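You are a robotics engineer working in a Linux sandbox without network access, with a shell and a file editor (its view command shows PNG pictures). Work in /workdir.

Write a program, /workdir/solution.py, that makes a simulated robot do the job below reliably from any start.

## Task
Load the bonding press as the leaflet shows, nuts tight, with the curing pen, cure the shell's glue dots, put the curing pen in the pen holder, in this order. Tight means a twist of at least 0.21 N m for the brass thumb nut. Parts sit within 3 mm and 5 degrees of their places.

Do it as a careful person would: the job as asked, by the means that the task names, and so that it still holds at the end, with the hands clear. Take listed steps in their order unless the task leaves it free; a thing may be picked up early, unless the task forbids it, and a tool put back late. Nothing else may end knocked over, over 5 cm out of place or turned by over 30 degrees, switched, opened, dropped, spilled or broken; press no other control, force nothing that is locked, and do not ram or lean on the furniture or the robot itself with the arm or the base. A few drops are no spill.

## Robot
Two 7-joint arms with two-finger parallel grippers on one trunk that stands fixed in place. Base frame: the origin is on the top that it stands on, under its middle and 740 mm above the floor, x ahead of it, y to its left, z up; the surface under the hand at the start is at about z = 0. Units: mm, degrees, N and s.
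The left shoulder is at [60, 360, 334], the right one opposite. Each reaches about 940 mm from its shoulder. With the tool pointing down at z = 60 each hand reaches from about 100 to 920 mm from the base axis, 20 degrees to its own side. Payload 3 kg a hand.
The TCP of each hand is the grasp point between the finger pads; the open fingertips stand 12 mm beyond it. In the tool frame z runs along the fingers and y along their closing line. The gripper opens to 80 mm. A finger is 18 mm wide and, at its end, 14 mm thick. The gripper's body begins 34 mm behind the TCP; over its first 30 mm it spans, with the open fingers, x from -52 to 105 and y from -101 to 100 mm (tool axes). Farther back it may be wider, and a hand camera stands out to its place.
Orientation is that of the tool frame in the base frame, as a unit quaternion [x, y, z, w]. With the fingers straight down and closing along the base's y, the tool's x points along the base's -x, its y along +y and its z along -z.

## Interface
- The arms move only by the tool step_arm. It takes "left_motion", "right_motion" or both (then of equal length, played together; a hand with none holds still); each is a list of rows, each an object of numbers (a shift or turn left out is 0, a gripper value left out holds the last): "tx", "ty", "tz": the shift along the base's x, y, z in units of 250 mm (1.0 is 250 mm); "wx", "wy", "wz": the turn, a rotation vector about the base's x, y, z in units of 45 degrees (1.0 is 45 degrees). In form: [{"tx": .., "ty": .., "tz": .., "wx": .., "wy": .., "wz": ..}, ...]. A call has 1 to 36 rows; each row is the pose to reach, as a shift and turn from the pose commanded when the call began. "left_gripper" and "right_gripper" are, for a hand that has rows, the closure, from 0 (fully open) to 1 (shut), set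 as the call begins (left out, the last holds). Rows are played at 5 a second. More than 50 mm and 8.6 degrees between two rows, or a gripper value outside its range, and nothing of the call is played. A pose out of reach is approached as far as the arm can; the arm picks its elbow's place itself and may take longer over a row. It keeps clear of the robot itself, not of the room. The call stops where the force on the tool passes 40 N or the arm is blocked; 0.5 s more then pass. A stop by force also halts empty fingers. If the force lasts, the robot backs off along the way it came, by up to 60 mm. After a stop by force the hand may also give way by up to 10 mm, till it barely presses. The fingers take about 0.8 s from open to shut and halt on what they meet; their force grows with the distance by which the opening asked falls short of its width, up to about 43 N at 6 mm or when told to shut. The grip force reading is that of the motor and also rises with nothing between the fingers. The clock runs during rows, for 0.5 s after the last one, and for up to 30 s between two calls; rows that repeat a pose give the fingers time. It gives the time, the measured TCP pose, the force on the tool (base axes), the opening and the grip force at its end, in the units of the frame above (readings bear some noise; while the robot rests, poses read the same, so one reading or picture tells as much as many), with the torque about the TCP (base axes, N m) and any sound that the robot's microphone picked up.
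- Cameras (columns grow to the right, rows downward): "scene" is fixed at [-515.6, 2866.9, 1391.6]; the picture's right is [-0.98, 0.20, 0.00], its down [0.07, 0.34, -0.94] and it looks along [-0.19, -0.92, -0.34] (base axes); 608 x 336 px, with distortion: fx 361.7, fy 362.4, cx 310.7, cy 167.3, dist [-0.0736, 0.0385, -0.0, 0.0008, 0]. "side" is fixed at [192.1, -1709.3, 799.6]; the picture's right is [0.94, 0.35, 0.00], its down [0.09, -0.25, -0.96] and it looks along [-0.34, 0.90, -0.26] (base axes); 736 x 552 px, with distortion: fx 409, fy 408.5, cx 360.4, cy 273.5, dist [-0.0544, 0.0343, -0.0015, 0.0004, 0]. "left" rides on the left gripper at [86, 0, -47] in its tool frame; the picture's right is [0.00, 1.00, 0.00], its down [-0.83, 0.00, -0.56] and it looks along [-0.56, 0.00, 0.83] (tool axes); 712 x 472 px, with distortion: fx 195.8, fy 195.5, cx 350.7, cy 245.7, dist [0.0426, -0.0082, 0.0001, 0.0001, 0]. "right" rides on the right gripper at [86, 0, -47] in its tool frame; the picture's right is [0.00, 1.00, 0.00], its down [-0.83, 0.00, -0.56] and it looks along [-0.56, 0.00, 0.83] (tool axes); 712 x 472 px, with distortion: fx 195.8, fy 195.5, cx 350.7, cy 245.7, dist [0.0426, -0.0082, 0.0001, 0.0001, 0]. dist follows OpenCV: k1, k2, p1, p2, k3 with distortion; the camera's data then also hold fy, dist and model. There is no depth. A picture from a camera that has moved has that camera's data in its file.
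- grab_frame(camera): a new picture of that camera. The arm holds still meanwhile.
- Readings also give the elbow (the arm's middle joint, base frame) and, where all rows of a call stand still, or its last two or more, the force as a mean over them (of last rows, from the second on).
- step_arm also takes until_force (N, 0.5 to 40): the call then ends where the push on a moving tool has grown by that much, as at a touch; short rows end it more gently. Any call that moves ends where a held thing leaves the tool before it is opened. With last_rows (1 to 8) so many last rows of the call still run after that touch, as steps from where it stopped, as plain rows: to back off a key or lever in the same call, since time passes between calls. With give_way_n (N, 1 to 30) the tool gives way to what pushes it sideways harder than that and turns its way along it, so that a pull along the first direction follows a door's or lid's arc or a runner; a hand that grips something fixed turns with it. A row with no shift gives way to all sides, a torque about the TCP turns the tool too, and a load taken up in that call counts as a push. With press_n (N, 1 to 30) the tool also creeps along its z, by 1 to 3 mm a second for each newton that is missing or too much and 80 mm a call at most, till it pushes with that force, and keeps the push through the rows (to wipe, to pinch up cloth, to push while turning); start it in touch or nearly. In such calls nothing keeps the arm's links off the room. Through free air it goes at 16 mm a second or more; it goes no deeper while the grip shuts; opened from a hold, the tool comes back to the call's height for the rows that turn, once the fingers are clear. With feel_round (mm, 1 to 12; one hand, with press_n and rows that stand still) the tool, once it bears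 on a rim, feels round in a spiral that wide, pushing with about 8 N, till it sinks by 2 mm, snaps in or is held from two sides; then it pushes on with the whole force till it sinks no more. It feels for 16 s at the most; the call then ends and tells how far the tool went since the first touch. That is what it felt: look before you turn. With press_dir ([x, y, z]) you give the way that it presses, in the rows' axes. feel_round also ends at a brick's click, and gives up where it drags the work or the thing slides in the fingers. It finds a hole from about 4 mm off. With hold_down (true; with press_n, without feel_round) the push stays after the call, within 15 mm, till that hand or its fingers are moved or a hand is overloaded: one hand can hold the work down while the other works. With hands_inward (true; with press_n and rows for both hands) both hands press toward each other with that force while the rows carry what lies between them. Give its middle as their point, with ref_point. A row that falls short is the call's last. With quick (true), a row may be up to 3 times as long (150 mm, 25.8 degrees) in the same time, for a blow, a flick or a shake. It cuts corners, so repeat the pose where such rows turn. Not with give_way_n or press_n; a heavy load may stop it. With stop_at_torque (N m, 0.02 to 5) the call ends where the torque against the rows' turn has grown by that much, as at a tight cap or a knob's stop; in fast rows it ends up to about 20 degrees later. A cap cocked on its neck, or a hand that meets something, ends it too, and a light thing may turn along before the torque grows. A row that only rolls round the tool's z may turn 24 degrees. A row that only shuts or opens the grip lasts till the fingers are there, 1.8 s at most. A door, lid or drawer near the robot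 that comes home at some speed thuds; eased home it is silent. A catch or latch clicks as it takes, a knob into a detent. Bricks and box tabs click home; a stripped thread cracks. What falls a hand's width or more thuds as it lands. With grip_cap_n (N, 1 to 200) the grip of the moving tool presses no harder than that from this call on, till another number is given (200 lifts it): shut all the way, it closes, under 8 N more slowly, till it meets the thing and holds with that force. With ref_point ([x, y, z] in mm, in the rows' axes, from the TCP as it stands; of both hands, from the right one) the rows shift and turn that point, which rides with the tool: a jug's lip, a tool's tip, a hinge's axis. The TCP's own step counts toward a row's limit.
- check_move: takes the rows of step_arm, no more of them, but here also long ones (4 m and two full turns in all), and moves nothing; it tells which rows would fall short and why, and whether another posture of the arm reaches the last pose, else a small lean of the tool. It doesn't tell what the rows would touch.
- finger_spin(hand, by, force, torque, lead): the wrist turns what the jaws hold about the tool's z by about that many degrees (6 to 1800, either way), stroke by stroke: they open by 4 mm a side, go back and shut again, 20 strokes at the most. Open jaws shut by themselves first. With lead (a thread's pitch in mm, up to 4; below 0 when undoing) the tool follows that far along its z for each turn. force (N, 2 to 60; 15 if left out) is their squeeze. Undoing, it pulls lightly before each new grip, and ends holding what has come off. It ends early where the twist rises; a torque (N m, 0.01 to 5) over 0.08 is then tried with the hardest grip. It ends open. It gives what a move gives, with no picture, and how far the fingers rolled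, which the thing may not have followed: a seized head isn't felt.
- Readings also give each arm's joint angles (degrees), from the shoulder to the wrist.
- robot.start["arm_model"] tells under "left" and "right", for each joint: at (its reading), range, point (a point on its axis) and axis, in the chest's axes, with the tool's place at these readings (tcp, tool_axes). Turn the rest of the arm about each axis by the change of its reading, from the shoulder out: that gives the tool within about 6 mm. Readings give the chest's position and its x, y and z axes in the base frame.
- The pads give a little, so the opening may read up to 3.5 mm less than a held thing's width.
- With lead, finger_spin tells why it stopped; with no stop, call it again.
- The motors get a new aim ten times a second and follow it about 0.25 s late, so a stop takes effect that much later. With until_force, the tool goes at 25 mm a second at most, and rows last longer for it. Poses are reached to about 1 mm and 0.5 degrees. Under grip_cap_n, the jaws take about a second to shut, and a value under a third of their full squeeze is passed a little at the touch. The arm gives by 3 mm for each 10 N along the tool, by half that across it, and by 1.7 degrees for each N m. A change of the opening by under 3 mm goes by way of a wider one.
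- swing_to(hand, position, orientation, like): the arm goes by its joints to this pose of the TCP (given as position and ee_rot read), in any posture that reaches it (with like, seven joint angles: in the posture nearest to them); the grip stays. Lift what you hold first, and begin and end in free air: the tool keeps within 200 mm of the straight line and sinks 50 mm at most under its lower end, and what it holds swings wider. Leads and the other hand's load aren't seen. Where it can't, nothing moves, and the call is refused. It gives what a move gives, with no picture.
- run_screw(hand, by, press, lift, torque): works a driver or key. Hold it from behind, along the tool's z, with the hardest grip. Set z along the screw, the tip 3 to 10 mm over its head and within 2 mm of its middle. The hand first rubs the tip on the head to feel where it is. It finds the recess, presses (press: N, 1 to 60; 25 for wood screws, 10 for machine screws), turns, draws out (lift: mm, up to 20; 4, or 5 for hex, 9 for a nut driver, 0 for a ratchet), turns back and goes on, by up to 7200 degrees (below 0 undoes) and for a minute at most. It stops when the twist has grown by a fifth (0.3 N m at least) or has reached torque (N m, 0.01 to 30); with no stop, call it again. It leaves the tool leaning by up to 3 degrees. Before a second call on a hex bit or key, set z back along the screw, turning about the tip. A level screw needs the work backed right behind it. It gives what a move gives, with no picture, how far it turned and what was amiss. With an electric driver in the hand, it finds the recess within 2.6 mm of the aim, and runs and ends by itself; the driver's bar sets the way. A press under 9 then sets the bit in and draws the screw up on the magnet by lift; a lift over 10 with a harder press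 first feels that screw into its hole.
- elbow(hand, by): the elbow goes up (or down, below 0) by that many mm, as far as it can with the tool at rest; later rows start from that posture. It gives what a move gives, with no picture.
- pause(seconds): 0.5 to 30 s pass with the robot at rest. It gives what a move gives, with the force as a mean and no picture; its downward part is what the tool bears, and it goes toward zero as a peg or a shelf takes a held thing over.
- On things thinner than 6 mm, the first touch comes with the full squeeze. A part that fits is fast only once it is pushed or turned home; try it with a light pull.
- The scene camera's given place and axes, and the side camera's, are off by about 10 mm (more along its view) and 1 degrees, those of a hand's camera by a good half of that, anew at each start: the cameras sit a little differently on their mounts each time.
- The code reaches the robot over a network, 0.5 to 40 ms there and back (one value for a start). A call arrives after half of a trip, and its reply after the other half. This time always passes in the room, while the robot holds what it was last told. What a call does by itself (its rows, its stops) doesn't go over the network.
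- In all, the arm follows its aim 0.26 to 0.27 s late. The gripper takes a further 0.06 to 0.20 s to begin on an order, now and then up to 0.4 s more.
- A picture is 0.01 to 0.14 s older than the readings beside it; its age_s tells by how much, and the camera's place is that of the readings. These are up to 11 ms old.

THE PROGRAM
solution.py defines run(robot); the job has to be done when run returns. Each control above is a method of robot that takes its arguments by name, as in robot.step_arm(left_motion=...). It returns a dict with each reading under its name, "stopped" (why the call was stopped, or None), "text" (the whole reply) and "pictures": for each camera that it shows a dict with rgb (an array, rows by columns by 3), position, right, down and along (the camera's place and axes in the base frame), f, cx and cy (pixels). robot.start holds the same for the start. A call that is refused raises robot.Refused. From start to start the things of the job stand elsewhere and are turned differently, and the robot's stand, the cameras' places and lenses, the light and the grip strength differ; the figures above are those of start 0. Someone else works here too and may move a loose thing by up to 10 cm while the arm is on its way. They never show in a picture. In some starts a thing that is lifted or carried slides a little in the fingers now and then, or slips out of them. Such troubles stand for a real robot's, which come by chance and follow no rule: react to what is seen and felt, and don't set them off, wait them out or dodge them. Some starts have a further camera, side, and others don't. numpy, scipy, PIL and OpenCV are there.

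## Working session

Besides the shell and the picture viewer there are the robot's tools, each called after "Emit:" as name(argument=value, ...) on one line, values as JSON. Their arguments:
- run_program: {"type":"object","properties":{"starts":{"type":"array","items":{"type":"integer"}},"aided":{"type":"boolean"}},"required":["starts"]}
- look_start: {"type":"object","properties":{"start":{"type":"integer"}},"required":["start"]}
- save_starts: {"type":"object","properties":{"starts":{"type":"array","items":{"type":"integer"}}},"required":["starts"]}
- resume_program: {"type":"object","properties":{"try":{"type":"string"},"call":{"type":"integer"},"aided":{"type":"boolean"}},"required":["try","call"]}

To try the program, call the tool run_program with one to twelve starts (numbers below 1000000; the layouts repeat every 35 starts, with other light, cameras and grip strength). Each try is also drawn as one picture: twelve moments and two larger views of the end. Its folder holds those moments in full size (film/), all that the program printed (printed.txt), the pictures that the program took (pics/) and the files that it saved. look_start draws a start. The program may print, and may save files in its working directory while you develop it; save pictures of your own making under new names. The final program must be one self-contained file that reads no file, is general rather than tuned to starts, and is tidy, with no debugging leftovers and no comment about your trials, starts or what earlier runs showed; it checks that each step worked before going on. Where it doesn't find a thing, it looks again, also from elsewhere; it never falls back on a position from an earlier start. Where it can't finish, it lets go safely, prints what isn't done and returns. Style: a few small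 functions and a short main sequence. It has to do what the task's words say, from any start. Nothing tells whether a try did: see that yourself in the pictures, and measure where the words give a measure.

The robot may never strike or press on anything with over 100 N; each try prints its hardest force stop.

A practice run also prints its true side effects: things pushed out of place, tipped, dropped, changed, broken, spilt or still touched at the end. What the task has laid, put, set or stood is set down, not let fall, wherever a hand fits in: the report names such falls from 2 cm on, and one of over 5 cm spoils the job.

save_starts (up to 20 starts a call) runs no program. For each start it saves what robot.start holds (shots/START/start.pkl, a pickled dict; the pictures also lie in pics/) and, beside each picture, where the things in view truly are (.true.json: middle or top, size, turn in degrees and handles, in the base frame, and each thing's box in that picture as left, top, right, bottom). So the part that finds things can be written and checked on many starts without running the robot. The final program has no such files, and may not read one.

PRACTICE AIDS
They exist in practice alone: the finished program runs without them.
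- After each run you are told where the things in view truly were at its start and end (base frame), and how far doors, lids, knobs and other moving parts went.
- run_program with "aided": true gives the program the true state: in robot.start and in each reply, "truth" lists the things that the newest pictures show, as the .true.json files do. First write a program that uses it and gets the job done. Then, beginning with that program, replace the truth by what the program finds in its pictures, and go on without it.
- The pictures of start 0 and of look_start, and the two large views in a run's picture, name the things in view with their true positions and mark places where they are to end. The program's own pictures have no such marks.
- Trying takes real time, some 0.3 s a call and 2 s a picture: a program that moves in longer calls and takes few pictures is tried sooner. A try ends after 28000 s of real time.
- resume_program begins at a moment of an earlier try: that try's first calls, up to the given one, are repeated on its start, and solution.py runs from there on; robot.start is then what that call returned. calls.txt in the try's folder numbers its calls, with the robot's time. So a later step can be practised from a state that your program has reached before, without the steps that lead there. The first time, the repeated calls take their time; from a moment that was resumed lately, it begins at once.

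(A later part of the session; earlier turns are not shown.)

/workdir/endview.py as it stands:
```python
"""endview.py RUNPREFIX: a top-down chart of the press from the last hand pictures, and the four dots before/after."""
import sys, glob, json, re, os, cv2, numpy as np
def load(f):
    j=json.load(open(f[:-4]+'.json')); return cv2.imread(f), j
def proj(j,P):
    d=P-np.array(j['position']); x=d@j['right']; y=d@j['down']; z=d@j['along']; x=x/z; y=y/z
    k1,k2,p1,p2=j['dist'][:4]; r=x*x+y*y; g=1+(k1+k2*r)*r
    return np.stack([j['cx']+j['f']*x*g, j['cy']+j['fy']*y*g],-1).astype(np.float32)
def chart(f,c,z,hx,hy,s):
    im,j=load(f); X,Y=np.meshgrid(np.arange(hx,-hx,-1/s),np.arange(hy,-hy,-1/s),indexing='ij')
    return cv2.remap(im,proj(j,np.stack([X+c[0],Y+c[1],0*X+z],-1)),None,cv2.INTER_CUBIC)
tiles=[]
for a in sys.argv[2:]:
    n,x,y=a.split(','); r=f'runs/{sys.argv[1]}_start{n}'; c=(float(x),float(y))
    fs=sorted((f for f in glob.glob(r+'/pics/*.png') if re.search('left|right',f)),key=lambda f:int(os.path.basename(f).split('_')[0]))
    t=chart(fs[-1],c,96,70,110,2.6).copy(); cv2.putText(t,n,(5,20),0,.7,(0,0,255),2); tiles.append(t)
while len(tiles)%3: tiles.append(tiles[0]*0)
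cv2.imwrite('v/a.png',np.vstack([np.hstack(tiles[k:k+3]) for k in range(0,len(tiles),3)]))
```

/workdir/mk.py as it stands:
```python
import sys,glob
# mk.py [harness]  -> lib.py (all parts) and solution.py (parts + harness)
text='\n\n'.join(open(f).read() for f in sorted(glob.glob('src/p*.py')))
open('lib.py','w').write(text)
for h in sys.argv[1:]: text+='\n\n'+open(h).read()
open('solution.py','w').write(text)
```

```bash
cd /workdir; sed 's/no clear posture reaches the last pose from here/NOPOST/; s/short by//; s/ degrees//' runs/062_start159/log.txt | cut -c7-230
```

```text
90 [array([ 60. , 360. , 334.1]), array([  60. , -360. ,  334.1])]
left 0 (26.6,236.6,23.0 y-67 l58) no route
l 0 (24.9,246.3,23.0 y-67 l58) 36 (30.3,234.2,129.0 y-64 l57) | row 33, 34, 35, 36 (row 33: the arm would meet the robot's body;  22.0 mm and 5.0; NOPOST)
l 0 (27.2,237.0,23.0 y-59 l58) 36 (33.6,225.2,129.0 y-56 l57) | row 33, 34, 35, 36 (row 33: the arm would meet the robot's body;  16.0 mm and 3.0; NOPOST)
left 0 (27.8,237.4,23.0 y-52 l58) no route
left 80 (-8.8,218.4,23.5 y-157 l52) no route
r 0 (23.3,245.8,23.4 y106 l-20) 36 (25.1,239.2,220.0 y106 l-20) | row 34, 35, 36 (row 34: the arm would meet the robot's body;  47.0 mm and 4.0; NOPOST)
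left 40 (4.0,223.1,23.0 y-59 l58) no route
left 40 (2.3,232.8,23.0 y-59 l58) no route
left 40 (6.6,220.6,23.0 y-52 l58) no route
left 40 (4.9,230.3,23.0 y-52 l58) no route
left 40 (9.5,218.5,23.0 y-44 l58) no route
left 80 (14.5,212.5,23.5 y-157 l52) no route
r 0 (23.8,245.9,23.4 y98 l-20) 36 (24.8,239.1,220.0 y98 l-20) | row 34, 35, 36 (row 34: the arm would meet the robot's body;  51.0 mm and 3.0; NOPOST; it does with the tool turned by [30.0, 4.0, 0.0] degrees about the base a
left 80 (13.1,211.9,23.0 y-157 l58) no route
r 0 (24.4,246.0,23.4 y91 l-20) 36 (24.5,239.1,220.0 y91 l-20) | row 34, 35, 36 (row 34: the arm would meet the other arm;  54.0 mm and 4.0; NOPOST; it does with the tool turned by [30.0, 1.0, 0.0] degrees about the base axes
left 80 (-16.2,216.4,23.0 y-164 l58) no route
left 80 (-10.1,217.8,23.0 y-157 l58) no route
left 80 (30.4,204.6,23.0 y-164 l58) no route
left 80 (32.0,194.9,23.0 y-164 l58) no route
left 80 (25.9,194.3,23.0 y-172 l58) no route
left 80 (-34.0,223.8,23.0 y-52 l58) no route
left 80 (71.7,243.0,23.0 y-82 l58) no route
r 0 (24.9,245.9,23.4 y83 l-20) 36 (24.1,239.1,190.0 y83 l-20) | row 34, 35, 36 (row 34: the arm would meet the other arm;  28.0 mm and 2.0; NOPOST; it does with the tool turned by [23.0, 17.0, 7.0] degrees about the base axe
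r 40 (51.8,242.8,23.4 y83 l-20) 36 (49.0,219.0,209.1 y83 l-20) | row 34, 36 (row 34: the arm would meet the other arm;  13.0 mm and 1.0; NOPOST; it does with the tool turned by [23.0, 17.0, 7.0] degrees about the base axes)
r 80 (71.6,240.4,23.4 y83 l-20) 36 (71.6,240.4,23.4 y83 l-20) | row 36 (row 36: the arm would meet the robot's body;  69.0 mm and 0.0; NOPOST; it does with the tool turned by [23.0, 17.0, 7.0] degrees about the base axes)
r 0 (26.0,238.0,23.5 y-67 l52) 36 (61.7,207.6,318.5 y-70 l52) | row 34, 35, 36 (row 34: joint 1 at its end (1 is at the shoulder);  42.0 mm and 17.0; NOPOST)
left 80 (-9.1,208.2,23.0 y-52 l58) no route
left 80 (-10.8,217.9,23.0 y-52 l58) no route
left 80 (-6.1,213.8,23.0 y-44 l58) no route
left 80 (0.7,200.7,23.0 y-37 l58) no route
r 0 (25.5,245.8,23.4 y76 l-20) 36 (23.8,239.2,72.1 y76 l-20) | row 35, 36 (row 35: the arm would meet the robot's body;  48.0 mm and 0.0; NOPOST)
r 40 (51.7,239.2,23.4 y76 l-20) 36 (50.0,232.6,72.1 y76 l-20) | row 35, 36 (row 35: the arm would meet the robot's body;  21.0 mm and 0.0; NOPOST; it does with the tool turned by [25.0, 14.0, 7.0] degrees about the base axes
r 80 (71.1,234.3,23.4 y76 l-20) 36 (71.1,234.3,23.4 y76 l-20) | row 36 (row 36: the arm would meet the robot's body;  52.0 mm and 0.0; NOPOST; it does with the tool turned by [13.0, 7.0, 4.0] degrees about the base axes)
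r 0 (26.0,245.7,23.4 y68 l-20) 36 (23.5,239.3,115.0 y68 l-20) | row 34, 35, 36 (row 34: the arm would meet the robot's body;  13.0 mm and 1.0; NOPOST)
r 40 (51.1,235.7,23.4 y68 l-20) 36 (48.6,229.3,72.1 y68 l-20) | row 35, 36 (row 35: the arm would meet the robot's body;  21.0 mm and 0.0; NOPOST; it does with the tool turned by [14.0, 5.0, 4.0] degrees about the base axes)
r 80 (69.7,228.3,23.4 y68 l-20) 36 (69.7,228.3,23.4 y68 l-20) | row 36 (row 36: the arm would meet the robot's body;  27.0 mm and 0.0; NOPOST; it does with the tool turned by [14.0, 5.0, 4.0] degrees about the base axes)
r 40 (50.1,232.2,23.4 y61 l-20) 36 (46.8,226.3,72.1 y61 l-20) | row 35, 36 (row 35: the arm would meet the robot's body;  16.0 mm and 1.0; NOPOST; it does with the tool turned by [14.0, 25.0, 10.0] degrees about the base axe
r 80 (67.6,222.5,23.4 y61 l-20) 36 (67.6,222.5,23.4 y61 l-20) | row 36 (row 36: the arm would meet the robot's body;  48.0 mm and 0.0; NOPOST; it does with the tool turned by [7.0, 12.0, 5.0] degrees about the base axes)
r 40 (-2.7,238.4,23.4 y106 l-20) 36 (-0.9,231.9,265.0 y106 l-20) | row 34, 35, 36 (row 34: the arm would meet the robot's body;  92.0 mm and 8.0; NOPOST; it does with the tool turned by [14.0, 4.0, 0.0] degrees about the bas
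r 40 (-2.6,245.6,23.4 y91 l-20) 36 (67.7,182.3,235.0 y84 l-20) | row 33, 34, 35, 36 (row 33: the arm would meet the robot's body;  29.0 mm and 3.0; NOPOST; it does with the tool turned by [21.0, 20.0, 7.0] degrees about the 
r 80 (70.6,230.5,22.4 y68 l-10) 36 (66.1,219.2,121.3 y68 l-10) | row 34, 35, 36 (row 34: the arm would meet the other arm;  13.0 mm and 1.0; NOPOST; it does with the tool turned by [27.0, 12.0, 4.0] degrees about the base ax
r 40 (48.7,229.0,23.4 y53 l-20) 36 (44.6,223.5,72.1 y53 l-20) | row 35, 36 (row 35: the arm would meet the robot's body;  29.0 mm and 2.0; NOPOST; it does with the tool turned by [17.0, 23.0, 10.0] degrees about the base axe
r 40 (-2.9,242.0,23.4 y98 l-20) 36 (71.5,176.3,265.0 y91 l-20) | row 33, 34, 35, 36 (row 33: the arm would meet the robot's body;  6.0 mm and 1.0; NOPOST; it does with the tool turned by [15.0, 2.0, 0.0] degrees about the ba
r 80 (61.2,212.0,23.4 y46 l-20) 36 (91.2,176.0,310.0 y42 l-20) | row 33, 34, 35, 36 (row 33: the arm would meet the other arm;  50.0 mm and 5.0; NOPOST; it does with the tool turned by [20.0, 20.0, 10.0] degrees about the ba
r 80 (64.7,217.0,23.4 y53 l-20) 36 (60.6,211.5,72.1 y53 l-20) | row 35, 36 (row 35: the arm would meet the robot's body;  12.0 mm and 1.0; NOPOST; it does with the tool turned by [8.0, 11.0, 5.0] degrees about the base axes)
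left 40 (-14.6,237.1,23.0 y-149 l58) no route
r 40 (-1.9,249.1,23.4 y83 l-20) 36 (-2.7,242.3,310.0 y83 l-20) | row 34, 35, 36 (row 34: the arm would meet the robot's body;  94.0 mm and 6.0; NOPOST; it does with the tool turned by [23.0, 17.0, 7.0] degrees about the base
r 0 (26.6,245.4,23.4 y61 l-20) 36 (23.2,239.4,72.1 y61 l-20) | row 35, 36 (row 35: the arm would meet the robot's body;  35.0 mm and 3.0; NOPOST)
r 0 (26.6,236.6,23.0 y-67 l58) 36 (363.1,-147.8,200.0 y-125 l58) | row 24, 34, 35, 36 (row 24: the arm would meet the robot's body;  15.0 mm and 10.0; NOPOST)
r 0 (24.9,246.3,23.0 y-67 l58) 36 (363.1,-147.8,200.0 y-125 l58) | row 24, 34, 35, 36 (row 24: the arm would meet the robot's body;  15.0 mm and 10.0; NOPOST)
left 80 (7.1,210.5,23.0 y-164 l58) no route
r 40 (-0.7,252.4,23.4 y76 l-20) 36 (-2.3,245.8,325.0 y76 l-20) | row 34, 35, 36 (row 34: the arm would meet the robot's body;  93.0 mm and 6.0; NOPOST; it does with the tool turned by [29.0, -7.0, 0.0] degrees about the base
r 80 (-20.5,227.0,23.4 y113 l-20) 36 (-17.7,220.7,310.0 y113 l-20) | row 34, 35, 36 (row 34: the arm would meet the robot's body;  84.0 mm and 7.0; NOPOST; it does with the tool turned by [6.0, -13.0, -5.0] degrees about the
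r 80 (71.7,243.0,23.0 y-82 l58) 36 (363.1,-147.8,200.0 y-135 l58) | row 25, 35, 36 (row 25: the arm would meet the robot's body;  18.0 mm and 7.0; another posture of the arm reaches the last pose)
right 80 (-8.8,218.4,23.5 y-157 l52) no route
r 40 (-3.3,244.4,22.4 y98 l-10) 36 (-2.8,241.0,72.1 y98 l-10) | row 35, 36 (row 35: the arm would meet the robot's body;  36.0 mm and 3.0; NOPOST; it does with the tool turned by [30.0, 4.0, 0.0] degrees about the base axes)
left 80 (71.1,249.2,23.0 y-74 l58) no route
right 80 (-22.0,233.0,23.4 y106 l-20) no route
r 40 (-2.7,248.0,22.4 y91 l-10) 36 (-2.6,244.5,72.1 y91 l-10) | row 35, 36 (row 35: the arm would meet the other arm;  44.0 mm and 3.0; NOPOST; it does with the tool turned by [30.0, 1.0, 0.0] degrees about the base axes)
r 80 (-23.0,241.5,22.4 y98 l-10) 36 (-22.5,238.1,205.0 y98 l-10) | row 34, 35, 36 (row 34: the arm would meet the other arm;  72.0 mm and 6.0; NOPOST; it does with the tool turned by [30.0, 4.0, 0.0] degrees about the base a
right 80 (-22.6,245.3,23.4 y91 l-20) no route
right 80 (27.3,194.5,23.5 y-172 l52) no route
r 80 (-22.7,247.7,22.4 y91 l-10) 36 (-22.6,244.3,72.1 y91 l-10) | row 35, 36 (row 35: the arm would meet the other arm;  34.0 mm and 2.0; NOPOST; it does with the tool turned by [30.0, 1.0, 0.0] degrees about the base axes)
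right 80 (-22.7,239.1,23.4 y98 l-20) no route
right 80 (33.5,195.3,23.5 y-164 l52) no route
right 80 (-16.2,216.4,23.0 y-164 l58) no route
right 80 (35.2,195.8,23.8 y-164 l45) no route
r 80 (-21.7,251.4,23.4 y83 l-20) 36 (52.4,187.0,340.0 y76 l-20) | row 33, 34, 35, 36 (row 33: the arm would meet the robot's body;  19.0 mm and 2.0; NOPOST; it does with the tool turned by [23.0, 17.0, 7.0] degrees about the
right 80 (-10.1,217.8,23.0 y-157 l58) no route
r 80 (57.0,207.4,23.4 y38 l-20) 36 (86.7,172.5,325.0 y35 l-20) | row 33, 34, 35, 36 (row 33: the arm would meet the other arm;  50.0 mm and 5.0; NOPOST; it does with the tool turned by [22.0, 18.0, 10.0] degrees about the ba
right 80 (13.1,211.9,23.0 y-157 l58) no route
right 80 (25.9,194.3,23.0 y-172 l58) no route
right 80 (14.5,212.5,23.5 y-157 l52) no route
r 40 (51.3,234.4,22.4 y61 l-10) 36 (49.6,231.3,72.1 y61 l-10) | row 35, 36 (row 35: the arm would meet the robot's body;  33.0 mm and 3.0; NOPOST)
right 80 (32.0,194.9,23.0 y-164 l58) no route
r 80 (68.8,224.6,22.4 y61 l-10) 36 (62.8,214.0,121.3 y61 l-10) | row 34, 35, 36 (row 34: the arm would meet the other arm;  12.0 mm and 1.0; NOPOST; it does with the tool turned by [14.0, 26.0, 5.0] degrees about the base ax
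right 80 (30.4,204.6,23.0 y-164 l58) no route
r 80 (66.2,219.0,22.4 y53 l-10) 36 (58.9,209.2,121.3 y53 l-10) | row 35, 36 (row 35: the arm would meet the other arm;  10.0 mm and 1.0; NOPOST; it does with the tool turned by [18.0, 24.0, 5.0] degrees about the base axes)
r 80 (66.2,219.0,22.4 y-127 l10) 36 (58.9,209.2,121.3 y-127 l10) | row 35, 36 (row 35: the arm would meet the other arm;  12.0 mm and 1.0; NOPOST; it does with the tool turned by [18.0, 24.0, 5.0] degrees about the base axes
r 80 (-20.1,257.4,23.4 y76 l-20) 36 (53.6,192.2,340.0 y69 l-20) | row 33, 34, 35, 36 (row 33: the arm would meet the robot's body;  24.0 mm and 2.0; NOPOST; it does with the tool turned by [29.0, -7.0, 0.0] degrees about the
r 80 (71.1,249.2,23.0 y-74 l58) 36 (363.1,-147.8,200.0 y-126 l58) | row 25, 35, 36 (row 25: the arm would meet the robot's body;  19.0 mm and 11.0; NOPOST; it does with the tool turned by [9.0, 8.0, 9.0] degrees about the ba
r 80 (64.7,217.0,23.4 y-127 l20) 36 (60.6,211.5,72.1 y-127 l20) | row 35, 36 (row 35: the arm would meet the robot's body;  10.0 mm and 1.0; NOPOST; it does with the tool turned by [17.0, 23.0, 10.0] degrees about the base a
right 40 (-14.6,237.1,23.0 y-149 l58) no route
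right 80 (7.1,210.5,23.0 y-164 l58) no route
right 80 (19.7,194.5,23.0 y-179 l58) no route
r 80 (-22.1,234.8,21.0 y98 l0) 36 (51.8,178.8,111.1 y91 l0) | row 33, 34, 35, 36 (row 33: the arm would meet the other arm;  6.0 mm and 1.0; NOPOST; it does with the tool turned by [30.0, 4.0, 0.0] degrees about the base axe
right 80 (16.1,213.2,23.8 y-157 l45) no route
right 80 (29.1,194.8,23.8 y-172 l45) no route
right 80 (31.8,205.0,23.5 y-164 l52) no route
right 80 (39.0,196.9,23.9 y-164 l30) no route
END 60
```

```bash
cd /workdir; cp src_bak10/p3_things.py src/p3_things.py; python mk.py h_log.py; cmp solution.py runs/060_start152/solution.py; grep -n "could not get to" -B8 -A12 runs/060_start152/log.txt | grep -vE "search|-> \[\]" | cut -c1-250 | head -40; python endview.py 060 152,225,150 153,275,-50 154,275,-50 155,275,-50 156,275,-150 157,275,-50 158,275,50 160,225,0 161,225,100
```

```text
262-  626   -> True 
263-  626  choose <glass [260.  -29.8   0. ] y60.0> [<glass [224.8 150.2  77. ] y90.0>] [ ]
264-  636   -> [r w76 (260.0,-29.8,12.8 y-120 l0)->(224.8,150.2,89.8 y90 l-0)] 
265-  636  take [r w76 (260.0,-29.8,12.8 y-120 l0)->(224.8,150.2,89.8 y90 l-0)]
266-  647   recheck <glass [260.  -29.8   0. ] y60.0> #75
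267-  647    ->  <glass [260.  -30.8   0. ] y59.8>
268-  658   ->  width 56.8 force 36.0
269-  662  STOP r (242.8,88.4,144.3 y138 l0) F [-0.2, 0.2, -0.4]  right hand out of reach, approached as far as the arm can: row 17 (row 17: joint 1 at its end (1 is at the shoulder); short by 5.0 mm and 3.0 degrees) [163.7, -78.8, -90.6, 133.6, -82.
270:  662  !! load the right hand could not get to [225. 150. 125.]
271-  662 put_back right
272-  667  lower right <glass [260.  -30.8   0. ] y59.8>
273-  667   check_hold right
274-  667    ->  #76 w56.8 held [-0.1  0.  13.1] centre [259.9 -30.7  37.9] 
275-  673   STOP r (259.9,-30.9,12.9 y-120 l-0) F [-0.5, -0.6, 0.8] 5 :  
276-  673   -> True (259.9,-30.9,12.9 y-120 l-0) F[-0.5, -0.6, 0.8]
277-  676 find_near glass [260.  -30.8   0. ]
279-  692   -> [<glass [260.2 -30.9   2.8] y59.6 t2.1 s0.40 m0.55>] 
```

View /workdir/v/a.png

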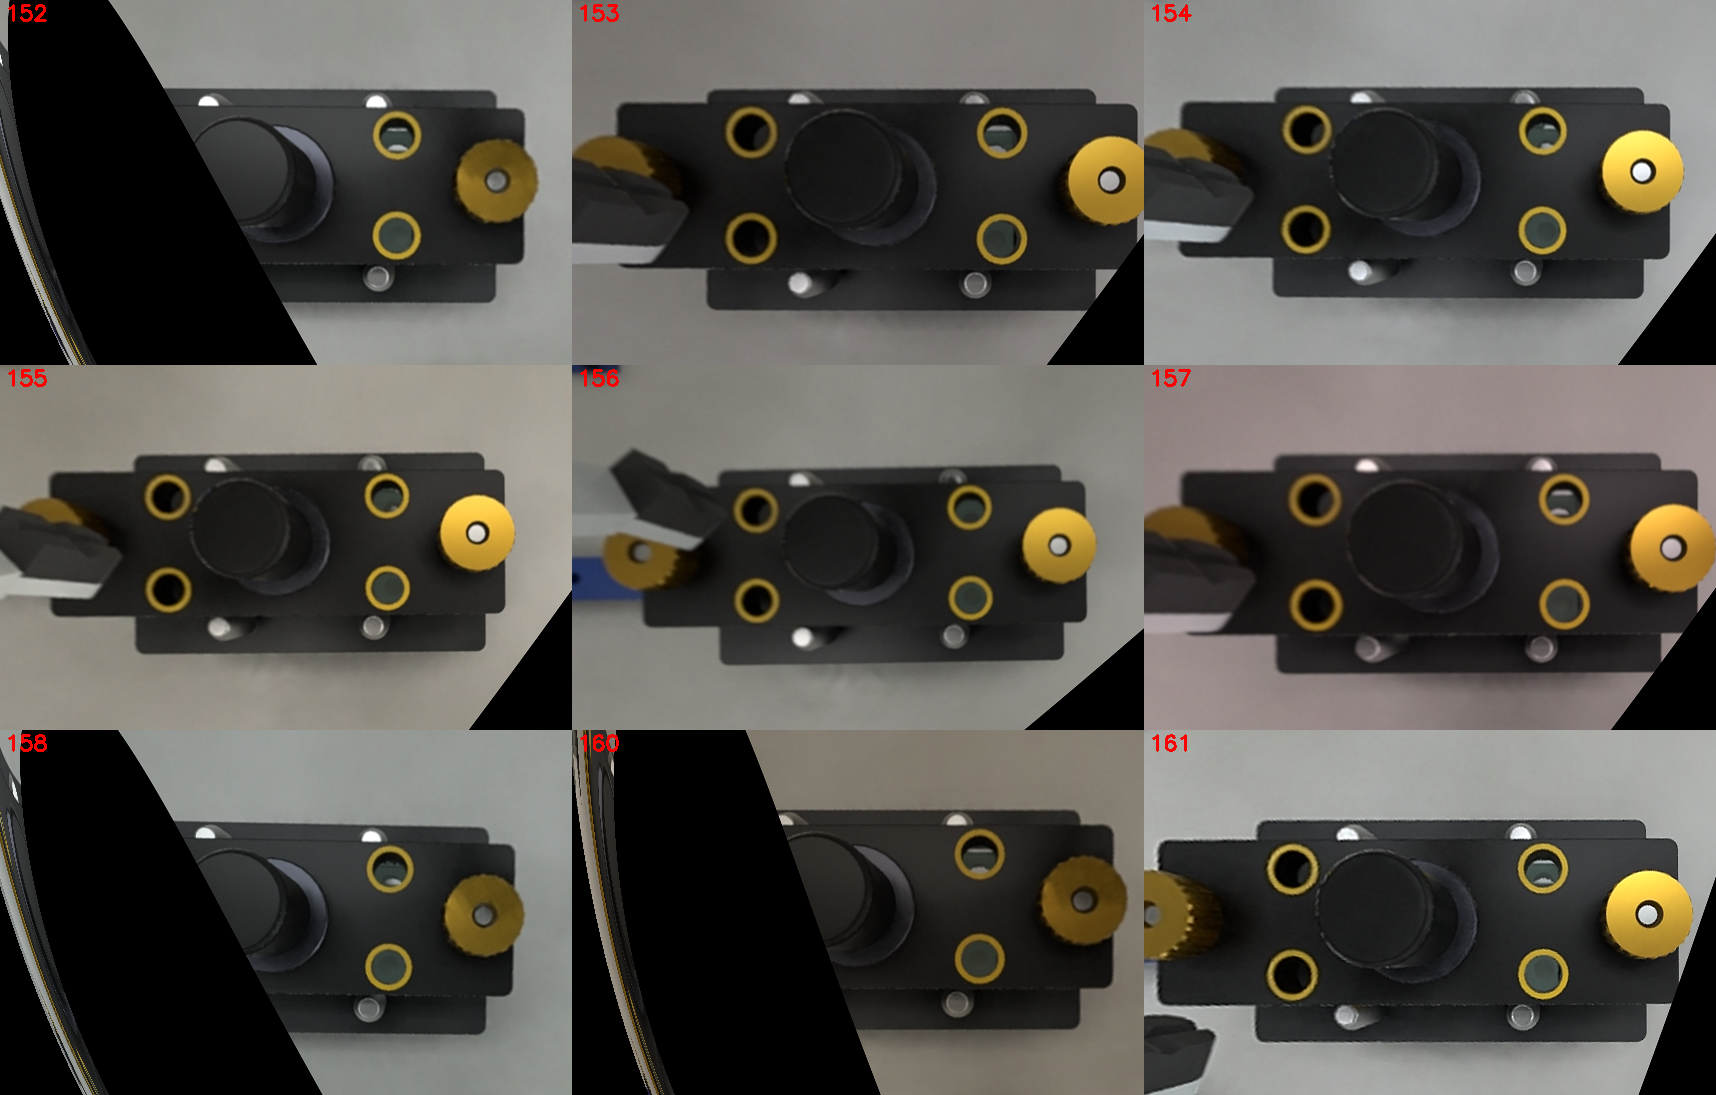

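Emit:
run_program(starts=[162,163,164,165,166,167,168,169,170,171])

```text
start 162: the program ran to its end; ended at 1365 s after 755 calls; force stops 1, the hardest at 40 N; side effects: none; picture: runs/063_start162/film.png
truly, at the start (base frame, mm): locating pin middle [580.0, 169.0, 16.0], turned -27.0 degrees; locating pin middle [371.0, -296.0, 16.0], turned 122.0 degrees; grey cover shell middle [419.0, -13.0, 7.0], turned 157.0 degrees; green display middle [88.0, -54.0, 5.0], turned 126.0 degrees; cover glass middle [420.0, 166.0, 11.0], turned -86.0 degrees; black pressure plate middle [211.0, -358.0, 23.0], turned 134.0 degrees; brass thumb nut middle [370.0, -349.0, 7.0], turned 102.0 degrees; brass thumb nut middle [494.0, -364.0, 7.0], turned 98.0 degrees; curing pen middle [390.0, -520.0, 67.0], turned -90.0 degrees; pen holder top [390.0, -520.0, 6.0], turned -90.0 degrees; leaflet middle [650.0, -189.0, 133.0], turned -92.0 degrees
truly, at the end (base frame, mm): locating pin middle [312.0, -114.0, 70.0], turned -52.0 degrees; locating pin middle [238.0, -186.0, 70.0], turned -165.0 degrees; locating pin middle [239.0, -114.0, 70.0], turned 115.0 degrees; locating pin middle [312.0, -186.0, 70.0], turned -74.0 degrees; grey cover shell middle [275.0, -150.0, 70.0], turned 89.0 degrees; green display middle [274.0, -150.0, 72.0], turned -91.0 degrees; cover glass middle [275.0, -150.0, 79.0], turned -91.0 degrees; black pressure plate middle [275.0, -149.0, 103.0], turned -90.0 degrees; brass thumb nut middle [275.0, -72.0, 106.0], turned 38.0 degrees; brass thumb nut middle [275.0, -228.0, 106.0], turned 142.0 degrees; curing pen middle [392.0, -521.0, 67.0], turned -90.0 degrees; pen holder top [390.0, -520.0, 6.0], turned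 -90.0 degrees

start 163: the program ran to its end; ended at 1333 s after 748 calls; force stops 0; side effects: none; picture: runs/063_start163/film.png
truly, at the start (base frame, mm): locating pin middle [290.0, -2.0, 16.0], turned -159.0 degrees; grey cover shell middle [438.0, -82.0, 7.0], turned 3.0 degrees; green display middle [289.0, 318.0, 5.0], turned 86.0 degrees; cover glass middle [392.0, 172.0, 2.0], turned -70.0 degrees; black pressure plate middle [211.0, -450.0, 23.0], turned 15.0 degrees; brass thumb nut middle [367.0, -347.0, 7.0], turned -130.0 degrees; brass thumb nut middle [394.0, -262.0, 7.0], turned -119.0 degrees; curing pen middle [390.0, -520.0, 67.0], turned -90.0 degrees; pen holder top [390.0, -520.0, 6.0], turned -90.0 degrees; leaflet middle [625.0, -124.0, 133.0], turned -94.0 degrees
truly, at the end (base frame, mm): locating pin middle [239.0, -186.0, 70.0], turned -87.0 degrees; locating pin middle [312.0, -114.0, 70.0], turned 103.0 degrees; locating pin middle [238.0, -113.0, 70.0], turned 171.0 degrees; locating pin middle [312.0, -186.0, 70.0], turned -19.0 degrees; grey cover shell middle [275.0, -150.0, 70.0], turned 90.0 degrees; cover glass middle [275.0, -149.0, 79.0], turned -90.0 degrees; black pressure plate middle [274.0, -149.0, 103.0], turned 90.0 degrees; brass thumb nut middle [275.0, -228.0, 106.0], turned -100.0 degrees; brass thumb nut middle [275.0, -72.0, 106.0], turned 136.0 degrees; curing pen middle [389.0, -518.0, 67.0], turned -90.0 degrees; pen holder top [390.0, -520.0, 6.0], turned -90.0 degrees
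Trying again: the glass slipped out of the fingers
Trying again: the fingers did not get hold of the pressure plate

start 164: the program ran to its end; ended at 1330 s after 733 calls; force stops 0; side effects: none; picture: runs/063_start164/film.png
truly, at the start (base frame, mm): locating pin middle [429.0, 219.0, 16.0], turned 66.0 degrees; locating pin middle [415.0, 272.0, 16.0], turned 154.0 degrees; grey cover shell middle [426.0, -26.0, 7.0], turned -119.0 degrees; green display middle [356.0, 143.0, 5.0], turned -27.0 degrees; cover glass middle [470.0, 141.0, 16.0], turned -90.0 degrees; black pressure plate middle [215.0, -540.0, 23.0], turned 42.0 degrees; brass thumb nut middle [427.0, -217.0, 7.0], turned 105.0 degrees; brass thumb nut middle [373.0, -124.0, 7.0], turned -24.0 degrees; curing pen middle [390.0, -520.0, 67.0], turned -90.0 degrees; pen holder top [390.0, -520.0, 6.0], turned -90.0 degrees; leaflet middle [631.0, -148.0, 133.0], turned -84.0 degrees
truly, at the end (base frame, mm): locating pin middle [238.0, -114.0, 70.0], turned -165.0 degrees; locating pin middle [312.0, -114.0, 70.0], turned 90.0 degrees; locating pin middle [312.0, -186.0, 70.0], turned 15.0 degrees; locating pin middle [238.0, -186.0, 70.0], turned 33.0 degrees; grey cover shell middle [276.0, -150.0, 70.0], turned -90.0 degrees; green display middle [276.0, -150.0, 72.0], turned -90.0 degrees; cover glass middle [275.0, -149.0, 79.0], turned -90.0 degrees; black pressure plate middle [275.0, -149.0, 103.0], turned 90.0 degrees; brass thumb nut middle [275.0, -72.0, 106.0], turned -1.0 degrees; brass thumb nut middle [275.0, -228.0, 106.0], turned 7.0 degrees; curing pen middle [391.0, -521.0, 67.0], turned -90.0 degrees; pen holder top [390.0, -520.0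, 6.0], turned -90.0 degrees
Trying again: the locating pin is not where it was
Trying again: the pressure plate would not go into its place

start 165: the program ran to its end; ended at 1415 s after 793 calls; force stops 1, the hardest at 40 N; side effects: none; picture: runs/063_start165/film.png
truly, at the start (base frame, mm): locating pin middle [371.0, 336.0, 16.0], turned 169.0 degrees; grey cover shell middle [452.0, 102.0, 7.0], turned -99.0 degrees; green display middle [375.0, 517.0, 5.0], turned 113.0 degrees; cover glass middle [471.0, 425.0, 16.0], turned -90.0 degrees; black pressure plate middle [216.0, -214.0, 23.0], turned -13.0 degrees; brass thumb nut middle [366.0, -117.0, 7.0], turned 121.0 degrees; brass thumb nut middle [470.0, -20.0, 7.0], turned 156.0 degrees; curing pen middle [390.0, -220.0, 67.0], turned -90.0 degrees; pen holder top [390.0, -220.0, 6.0], turned -90.0 degrees; leaflet middle [625.0, 179.0, 133.0], turned -93.0 degrees
truly, at the end (base frame, mm): locating pin middle [311.0, 186.0, 70.0], turned -40.0 degrees; locating pin middle [312.0, 114.0, 70.0], turned 7.0 degrees; locating pin middle [238.0, 114.0, 70.0], turned 101.0 degrees; locating pin middle [238.0, 186.0, 70.0], turned -101.0 degrees; grey cover shell middle [274.0, 151.0, 70.0], turned -90.0 degrees; green display middle [274.0, 150.0, 72.0], turned -90.0 degrees; cover glass middle [275.0, 150.0, 79.0], turned -90.0 degrees; black pressure plate middle [275.0, 151.0, 104.0], turned -90.0 degrees; brass thumb nut middle [275.0, 72.0, 106.0], turned -106.0 degrees; curing pen middle [391.0, -221.0, 67.0], turned -91.0 degrees; pen holder top [390.0, -220.0, 6.0], turned -90.0 degrees; green valve middle [385.0, -920.0, 24.0], turned -90.0 degrees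; throttle plate middle [290.0, -920.0, 6.0], turned -90.0 degrees; blue valve middle [385.0, -975.0, 24.0], turned -90.0 degrees; throttle plate middle [290.0, -975.0, 6.0], turned -90.0 degrees; yellow valve middle [385.0, -1030.0, 24.0], turned -90.0 degrees
Trying again: the fingers did not get hold of the display
Trying again: the display is not where it was

start 166: the program ran to its end; ended at 1186 s after 609 calls; force stops 1, the hardest at 40 N; side effects: none; picture: runs/063_start166/film.png
truly, at the start (base frame, mm): locating pin middle [490.0, 0.0, 16.0], turned -137.0 degrees; locating pin middle [381.0, 260.0, 16.0], turned 90.0 degrees; grey cover shell middle [575.0, 314.0, 7.0], turned 90.0 degrees; green display middle [110.0, 55.0, 5.0], turned -140.0 degrees; cover glass middle [455.0, 280.0, 16.0], turned -90.0 degrees; black pressure plate middle [279.0, -236.0, 23.0], turned 177.0 degrees; brass thumb nut middle [318.0, -338.0, 7.0], turned 129.0 degrees; curing pen middle [390.0, -370.0, 67.0], turned -90.0 degrees; pen holder top [390.0, -370.0, 6.0], turned -90.0 degrees; leaflet middle [635.0, -28.0, 133.0], turned -83.0 degrees
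truly, at the end (base frame, mm): locating pin middle [312.0, 36.0, 70.0], turned -172.0 degrees; locating pin middle [312.0, -36.0, 70.0], turned 93.0 degrees; locating pin middle [238.0, 36.0, 70.0], turned 30.0 degrees; locating pin middle [238.0, -36.0, 70.0], turned -25.0 degrees; grey cover shell middle [275.0, 0.0, 70.0], turned 90.0 degrees; green display middle [275.0, 0.0, 72.0], turned 90.0 degrees; cover glass middle [274.0, 0.0, 79.0], turned -89.0 degrees; black pressure plate middle [276.0, 1.0, 104.0], turned -90.0 degrees; brass thumb nut middle [275.0, -78.0, 106.0], turned 138.0 degrees; curing pen middle [390.0, -368.0, 67.0], turned -89.0 degrees; pen holder top [390.0, -370.0, 6.0], turned -90.0 degrees; green valve middle [385.0, -1070.0, 24.0], turned -90.0 degrees; throttle plate middle [290.0, -1070.0, 6.0], turned -90.0 degrees

start 167: the program ran to its end; ended at 1209 s after 673 calls; force stops 0; side effects: none; picture: runs/063_start167/film.png
truly, at the start (base frame, mm): locating pin middle [442.0, -171.0, 16.0], turned 163.0 degrees; locating pin middle [435.0, 46.0, 16.0], turned 34.0 degrees; locating pin middle [502.0, -12.0, 16.0], turned -118.0 degrees; grey cover shell middle [400.0, 399.0, 7.0], turned 61.0 degrees; green display middle [464.0, -105.0, 5.0], turned -2.0 degrees; cover glass middle [410.0, 173.0, 4.0], turned -67.0 degrees; black pressure plate middle [223.0, -464.0, 23.0], turned 6.0 degrees; brass thumb nut middle [454.0, -299.0, 7.0], turned -75.0 degrees; curing pen middle [390.0, -420.0, 67.0], turned -90.0 degrees; pen holder top [390.0, -420.0, 6.0], turned -90.0 degrees; leaflet middle [642.0, -55.0, 133.0], turned -93.0 degrees
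truly, at the end (base frame, mm): locating pin middle [238.0, -14.0, 70.0], turned -53.0 degrees; locating pin middle [312.0, -86.0, 70.0], turned -85.0 degrees; locating pin middle [312.0, -14.0, 70.0], turned 24.0 degrees; locating pin middle [238.0, -86.0, 70.0], turned -168.0 degrees; grey cover shell middle [275.0, -50.0, 70.0], turned 90.0 degrees; green display middle [275.0, -49.0, 72.0], turned -91.0 degrees; cover glass middle [276.0, -49.0, 79.0], turned -90.0 degrees; black pressure plate middle [275.0, -49.0, 103.0], turned 90.0 degrees; brass thumb nut middle [275.0, -128.0, 106.0], turned 23.0 degrees; curing pen middle [390.0, -421.0, 67.0], turned -91.0 degrees; pen holder top [390.0, -420.0, 6.0], turned -90.0 degrees
Trying again: the locating pin is not where it was

start 168: the program ran to its end; ended at 1205 s after 683 calls; force stops 0; side effects: none; picture: runs/063_start168/film.png
truly, at the start (base frame, mm): locating pin middle [510.0, 310.0, 16.0], turned -4.0 degrees; locating pin middle [425.0, 71.0, 16.0], turned 125.0 degrees; locating pin middle [465.0, 501.0, 16.0], turned 78.0 degrees; grey cover shell middle [372.0, 543.0, 7.0], turned 159.0 degrees; green display middle [90.0, 97.0, 5.0], turned 114.0 degrees; cover glass middle [382.0, 379.0, 2.0], turned -86.0 degrees; black pressure plate middle [399.0, -83.0, 23.0], turned 115.0 degrees; brass thumb nut middle [291.0, -105.0, 7.0], turned -106.0 degrees; brass thumb nut middle [475.0, 120.0, 7.0], turned 168.0 degrees; curing pen middle [390.0, -270.0, 67.0], turned -90.0 degrees; pen holder top [390.0, -270.0, 6.0], turned -90.0 degrees; leaflet middle [646.0, 85.0, 133.0], turned -89.0 degrees
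truly, at the end (base frame, mm): locating pin middle [311.0, 136.0, 70.0], turned 95.0 degrees; locating pin middle [312.0, 64.0, 70.0], turned 166.0 degrees; grey cover shell middle [275.0, 100.0, 70.0], turned 90.0 degrees; green display middle [275.0, 100.0, 72.0], turned 90.0 degrees; cover glass middle [275.0, 101.0, 79.0], turned -90.0 degrees; black pressure plate middle [275.0, 100.0, 103.0], turned 90.0 degrees; brass thumb nut middle [275.0, 22.0, 106.0], turned -33.0 degrees; brass thumb nut middle [275.0, 178.0, 106.0], turned -179.0 degrees; curing pen middle [389.0, -270.0, 67.0], turned -107.0 degrees; pen holder top [390.0, -270.0, 6.0], turned -90.0 degrees; green valve middle [385.0, -970.0, 24.0], turned -90.0 degrees; throttle plate middle [290.0, -970.0, 6.0], turned -90.0 degrees; blue valve middle [385.0, -1025.0, 24.0], turned -90.0 degrees; throttle plate middle [290.0, -1025.0, 6.0], turned -90.0 degrees; yellow valve middle [385.0, -1080.0, 24.0], turned -90.0 degrees; throttle plate middle [290.0, -1080.0, 6.0], turned -90.0 degrees
Trying again: the glass slipped out of the fingers
Trying again: the curing pen slipped out of the fingers

start 169: the program ran to its end; ended at 1274 s after 703 calls; force stops 0; side effects: none; picture: runs/063_start169/film.png
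truly, at the start (base frame, mm): locating pin middle [400.0, -63.0, 16.0], turned 173.0 degrees; locating pin middle [528.0, 4.0, 16.0], turned 89.0 degrees; grey cover shell middle [116.0, 124.0, 7.0], turned -169.0 degrees; green display middle [335.0, 319.0, 5.0], turned -179.0 degrees; cover glass middle [461.0, 106.0, 16.0], turned -101.0 degrees; black pressure plate middle [213.0, -415.0, 23.0], turned 37.0 degrees; brass thumb nut middle [427.0, -387.0, 7.0], turned -30.0 degrees; brass thumb nut middle [362.0, -639.0, 7.0], turned -116.0 degrees; curing pen middle [390.0, -520.0, 67.0], turned -90.0 degrees; pen holder top [390.0, -520.0, 6.0], turned -90.0 degrees; leaflet middle [658.0, -190.0, 133.0], turned -92.0 degrees
truly, at the end (base frame, mm): locating pin middle [239.0, -114.0, 70.0], turned -177.0 degrees; locating pin middle [312.0, -186.0, 70.0], turned -90.0 degrees; locating pin middle [238.0, -186.0, 70.0], turned 69.0 degrees; locating pin middle [312.0, -114.0, 70.0], turned 179.0 degrees; grey cover shell middle [275.0, -149.0, 70.0], turned -90.0 degrees; green display middle [275.0, -149.0, 72.0], turned 90.0 degrees; cover glass middle [275.0, -151.0, 79.0], turned -90.0 degrees; black pressure plate middle [275.0, -149.0, 103.0], turned 90.0 degrees; brass thumb nut middle [275.0, -72.0, 106.0], turned -51.0 degrees; brass thumb nut middle [275.0, -228.0, 106.0], turned -43.0 degrees; curing pen middle [389.0, -518.0, 67.0], turned -90.0 degrees; pen holder top [390.0, -520.0, 6.0], turned -90.0 degrees
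Trying again: the thumb nut slipped out of the fingers

start 170: the program ran to its end; ended at 1220 s after 662 calls; force stops 0; side effects: none; picture: runs/063_start170/film.png
truly, at the start (base frame, mm): locating pin middle [470.0, 40.0, 16.0], turned -72.0 degrees; locating pin middle [489.0, -308.0, 16.0], turned 49.0 degrees; grey cover shell middle [186.0, 242.0, 7.0], turned -54.0 degrees; green display middle [467.0, -20.0, 5.0], turned 42.0 degrees; cover glass middle [552.0, 115.0, 2.0], turned -96.0 degrees; black pressure plate middle [231.0, -371.0, 23.0], turned 121.0 degrees; brass thumb nut middle [376.0, -321.0, 7.0], turned 1.0 degrees; brass thumb nut middle [227.0, -615.0, 7.0], turned -172.0 degrees; curing pen middle [390.0, -520.0, 67.0], turned -90.0 degrees; pen holder top [390.0, -520.0, 6.0], turned -90.0 degrees; leaflet middle [645.0, -174.0, 133.0], turned -91.0 degrees
truly, at the end (base frame, mm): locating pin middle [312.0, -186.0, 70.0], turned -131.0 degrees; locating pin middle [238.0, -114.0, 70.0], turned -152.0 degrees; locating pin middle [238.0, -185.0, 70.0], turned 44.0 degrees; locating pin middle [312.0, -114.0, 70.0], turned 39.0 degrees; grey cover shell middle [275.0, -150.0, 70.0], turned -90.0 degrees; green display middle [275.0, -151.0, 72.0], turned 90.0 degrees; cover glass middle [276.0, -150.0, 79.0], turned -90.0 degrees; black pressure plate middle [275.0, -149.0, 103.0], turned -90.0 degrees; brass thumb nut middle [275.0, -72.0, 106.0], turned -108.0 degrees; brass thumb nut middle [275.0, -228.0, 106.0], turned -32.0 degrees; curing pen middle [392.0, -521.0, 67.0], turned -90.0 degrees; pen holder top [390.0, -520.0, 6.0], turned -90.0 degrees

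start 171: the program ran to its end; ended at 1801 s after 1049 calls; force stops 1, the hardest at 40 N; side effects: bp pen on the floor; picture: runs/063_start171/film.png
truly, at the start (base frame, mm): locating pin middle [446.0, 114.0, 16.0], turned 14.0 degrees; locating pin middle [620.0, 323.0, 16.0], turned -62.0 degrees; locating pin middle [493.0, 123.0, 16.0], turned 15.0 degrees; locating pin middle [520.0, -54.0, 16.0], turned 8.0 degrees; grey cover shell middle [371.0, 489.0, 7.0], turned -73.0 degrees; green display middle [326.0, 394.0, 5.0], turned 6.0 degrees; cover glass middle [418.0, 306.0, 4.0], turned -70.0 degrees; black pressure plate middle [237.0, -160.0, 23.0], turned 127.0 degrees; brass thumb nut middle [411.0, 38.0, 7.0], turned -150.0 degrees; brass thumb nut middle [397.0, 177.0, 7.0], turned 15.0 degrees; curing pen middle [390.0, -270.0, 67.0], turned -90.0 degrees; pen holder top [390.0, -270.0, 6.0], turned -90.0 degrees; leaflet middle [653.0, 73.0, 133.0], turned -87.0 degrees
truly, at the end (base frame, mm): locating pin middle [238.0, 136.0, 70.0], turned 56.0 degrees; locating pin middle [238.0, 64.0, 70.0], turned -54.0 degrees; grey cover shell middle [274.0, 100.0, 70.0], turned -90.0 degrees; cover glass middle [277.0, 101.0, 79.0], turned -90.0 degrees; black pressure plate middle [275.0, 101.0, 103.0], turned 90.0 degrees; brass thumb nut middle [275.0, 22.0, 106.0], turned 57.0 degrees; brass thumb nut middle [275.0, 178.0, 106.0], turned -128.0 degrees; curing pen middle [775.0, -981.0, -731.0], turned -4.0 degrees; pen holder top [390.0, -270.0, 6.0], turned -90.0 degrees; green valve middle [385.0, -970.0, 24.0], turned -90.0 degrees; throttle plate middle [290.0, -970.0, 6.0], turned -90.0 degrees; blue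 valve middle [385.0, -1025.0, 24.0], turned -90.0 degrees; throttle plate middle [290.0, -1025.0, 6.0], turned -90.0 degrees; yellow valve middle [385.0, -1080.0, 24.0], turned -90.0 degrees; throttle plate middle [290.0, -1080.0, 6.0], turned -90.0 degrees
Trying again: the locating pin is not where it was
Trying again: the locating pin is not where it was
Trying again: the thumb nut is not where it was
Trying again: the thumb nut slipped out of the fingers
Trying again: the nut on its rim slipped out of the fingers
Trying again: the curing pen slipped out of the fingers
Stopped, since no curing pen is to be found. Not done: curing the glue dots and putting the pen back
```

```bash
cd /workdir; sed -n '/ cure$/,$p' runs/063_start171/log.txt | grep -vE "search|-> \[\]|is_pale|red #" | cut -c1-220 | head -40; for r in $(grep -l "pen slipped" runs/0[45-6]*/printed.txt); do d=$(dirname $r); echo $d; grep -B3 -A400 "!! .*pen slipped" $d/log.txt | grep -E "left the tool|KNOWN.*pen" | head -2 | cut -c1-200; done
```

```text
 1607 cure
 1607  load curing pen
 1613   -> False 
 1620   -> False 
 1627   -> False 
 1634   -> False 
 1634  choose <pen [ 390.1 -269.8    6. ] s0.79 m0.00> [<pen [256.1 145.2 108.7]>] []
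 1634   -> [r w40 (390.1,-269.8,117.0 y60 l0)->(256.1,145.2,219.7 y120 l-0)] 
 1634  take [r w40 (390.1,-269.8,117.0 y60 l0)->(256.1,145.2,219.7 y120 l-0)]
 1639   recheck <pen [ 390.1 -269.8    6. ] s0.79 m0.00> #158
 1639    ->  <pen [ 390.1 -269.4    6. ] s0.79 m0.00>
 1653   ->  width 17.1 force 41.2
 1657  SOUND heard: thud
 1657  STOP r (283.4,90.3,278.3 y114 l-0) F [-0.3, -0.1, -0.3] 16 : the held thing left the tool 
 1657  !! cure the curing pen slipped out of the fingers
 1658 find_near curing pen [283.4  90.3 278.3]
 1661  SOUND heard: thud, thud
 1665  dark_patches curing pen [#159 #160 #161]
 1665  ->  KNOWN  TRUE 
 1665 cure
 1665  load curing pen
 1677   measure_at <pen [ 390.1 -269.8    6. ] s0.79 m0.00> [#162 #163 #164]
 1677    -> <pen [ 386.5 -269.1    6. ] s0.00 m0.00> off [-3.6  0.8  0. ] 
 1677   survey [[60 300 25] [30 400 10] [5 500 5] [-20 270 30] [-30 470 5] [-60 400 15]]
 1729    -> [#165 #166 #167 #168 #169 #170] 
 1729   dark_patches curing pen [#165 #166 #167 #168 #169 #170]
 1729   survey [[45 330 20] [18 480 15] [0 330 20] [-14 480 15] [-45 520 15] [-40 330 20]]
 1787    -> [#179 #180 #181 #182 #183 #184] 
 1787   dark_patches curing pen [#179 #180 #181 #182 #183 #184]
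 1787   !! load no curing pen is to be found
 1787  !! cure no curing pen is to be found
 1801 END 1664
runs/045_start72
 1449  STOP r (391.5,-420.1,186.3 y30 l0) F [-0.1, -0.1, 0.2] 18 : the held thing left the tool 
runs/053_start113
 1348 STOP r (389.9,-269.9,186.9 y60 l0) F [0.1, -0.4, 0.7] 1 : the held thing left the tool 
 1388  ->  KNOWN fallen_pen<pen [ 460.2 -246.9    0. ] y-13.3 s0.36 m0.73> TRUE ((460.0, -246.0, 12.0), -104.0, 93, (-2.0, 27.0))
runs/053_start117
 1406  STOP r (228.6,159.1,280.5 y33 l10) F [-0.7, 0.2, 0.5] 17 : the held thing left the tool 
 1428  ->  KNOWN fallen_pen<pen [414.9  48.5   0. ] y59.6 s0.49 m0.53> TRUE ((415.0, 49.0, 9.0), -30.0, 90, (-2.0, 19.0))
runs/054_start121
 1359  STOP r (389.8,-520.3,188.6 y20 l30) F [-0.9, -0.5, -0.2] 15 : the held thing left the tool 
 1400  ->  KNOWN fallen_pen<pen [ 460.1 -450.4    0. ] y-62.9 s0.46 m0.69> TRUE ((460.0, -451.0, 9.0), 27.0, 90, (0.0, 18.0))
runs/060_start161
 1509  STOP r (337.8,-268.4,189.7 y30 l10) F [-0.3, -0.3, 0.2] 15 : the held thing left the tool 
 1544  ->  KNOWN fallen_pen<pen [ 450.9 -220.9    0. ] y-68.6 s0.34 m0.00> TRUE 
runs/063_start168
 1117  STOP r (395.6,-176.9,207.3 y77 l-0) F [1.1, 0.8, 0.3] 11 : the held thing left the tool 
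 1144  ->  KNOWN fallen_pen<pen [ 393.5 -137.8    0. ] y-51.7 s0.46 m0.70> TRUE 
runs/063_start171
 1657  STOP r (283.4,90.3,278.3 y114 l-0) F [-0.3, -0.1, -0.3] 16 : the held thing left the tool 
```

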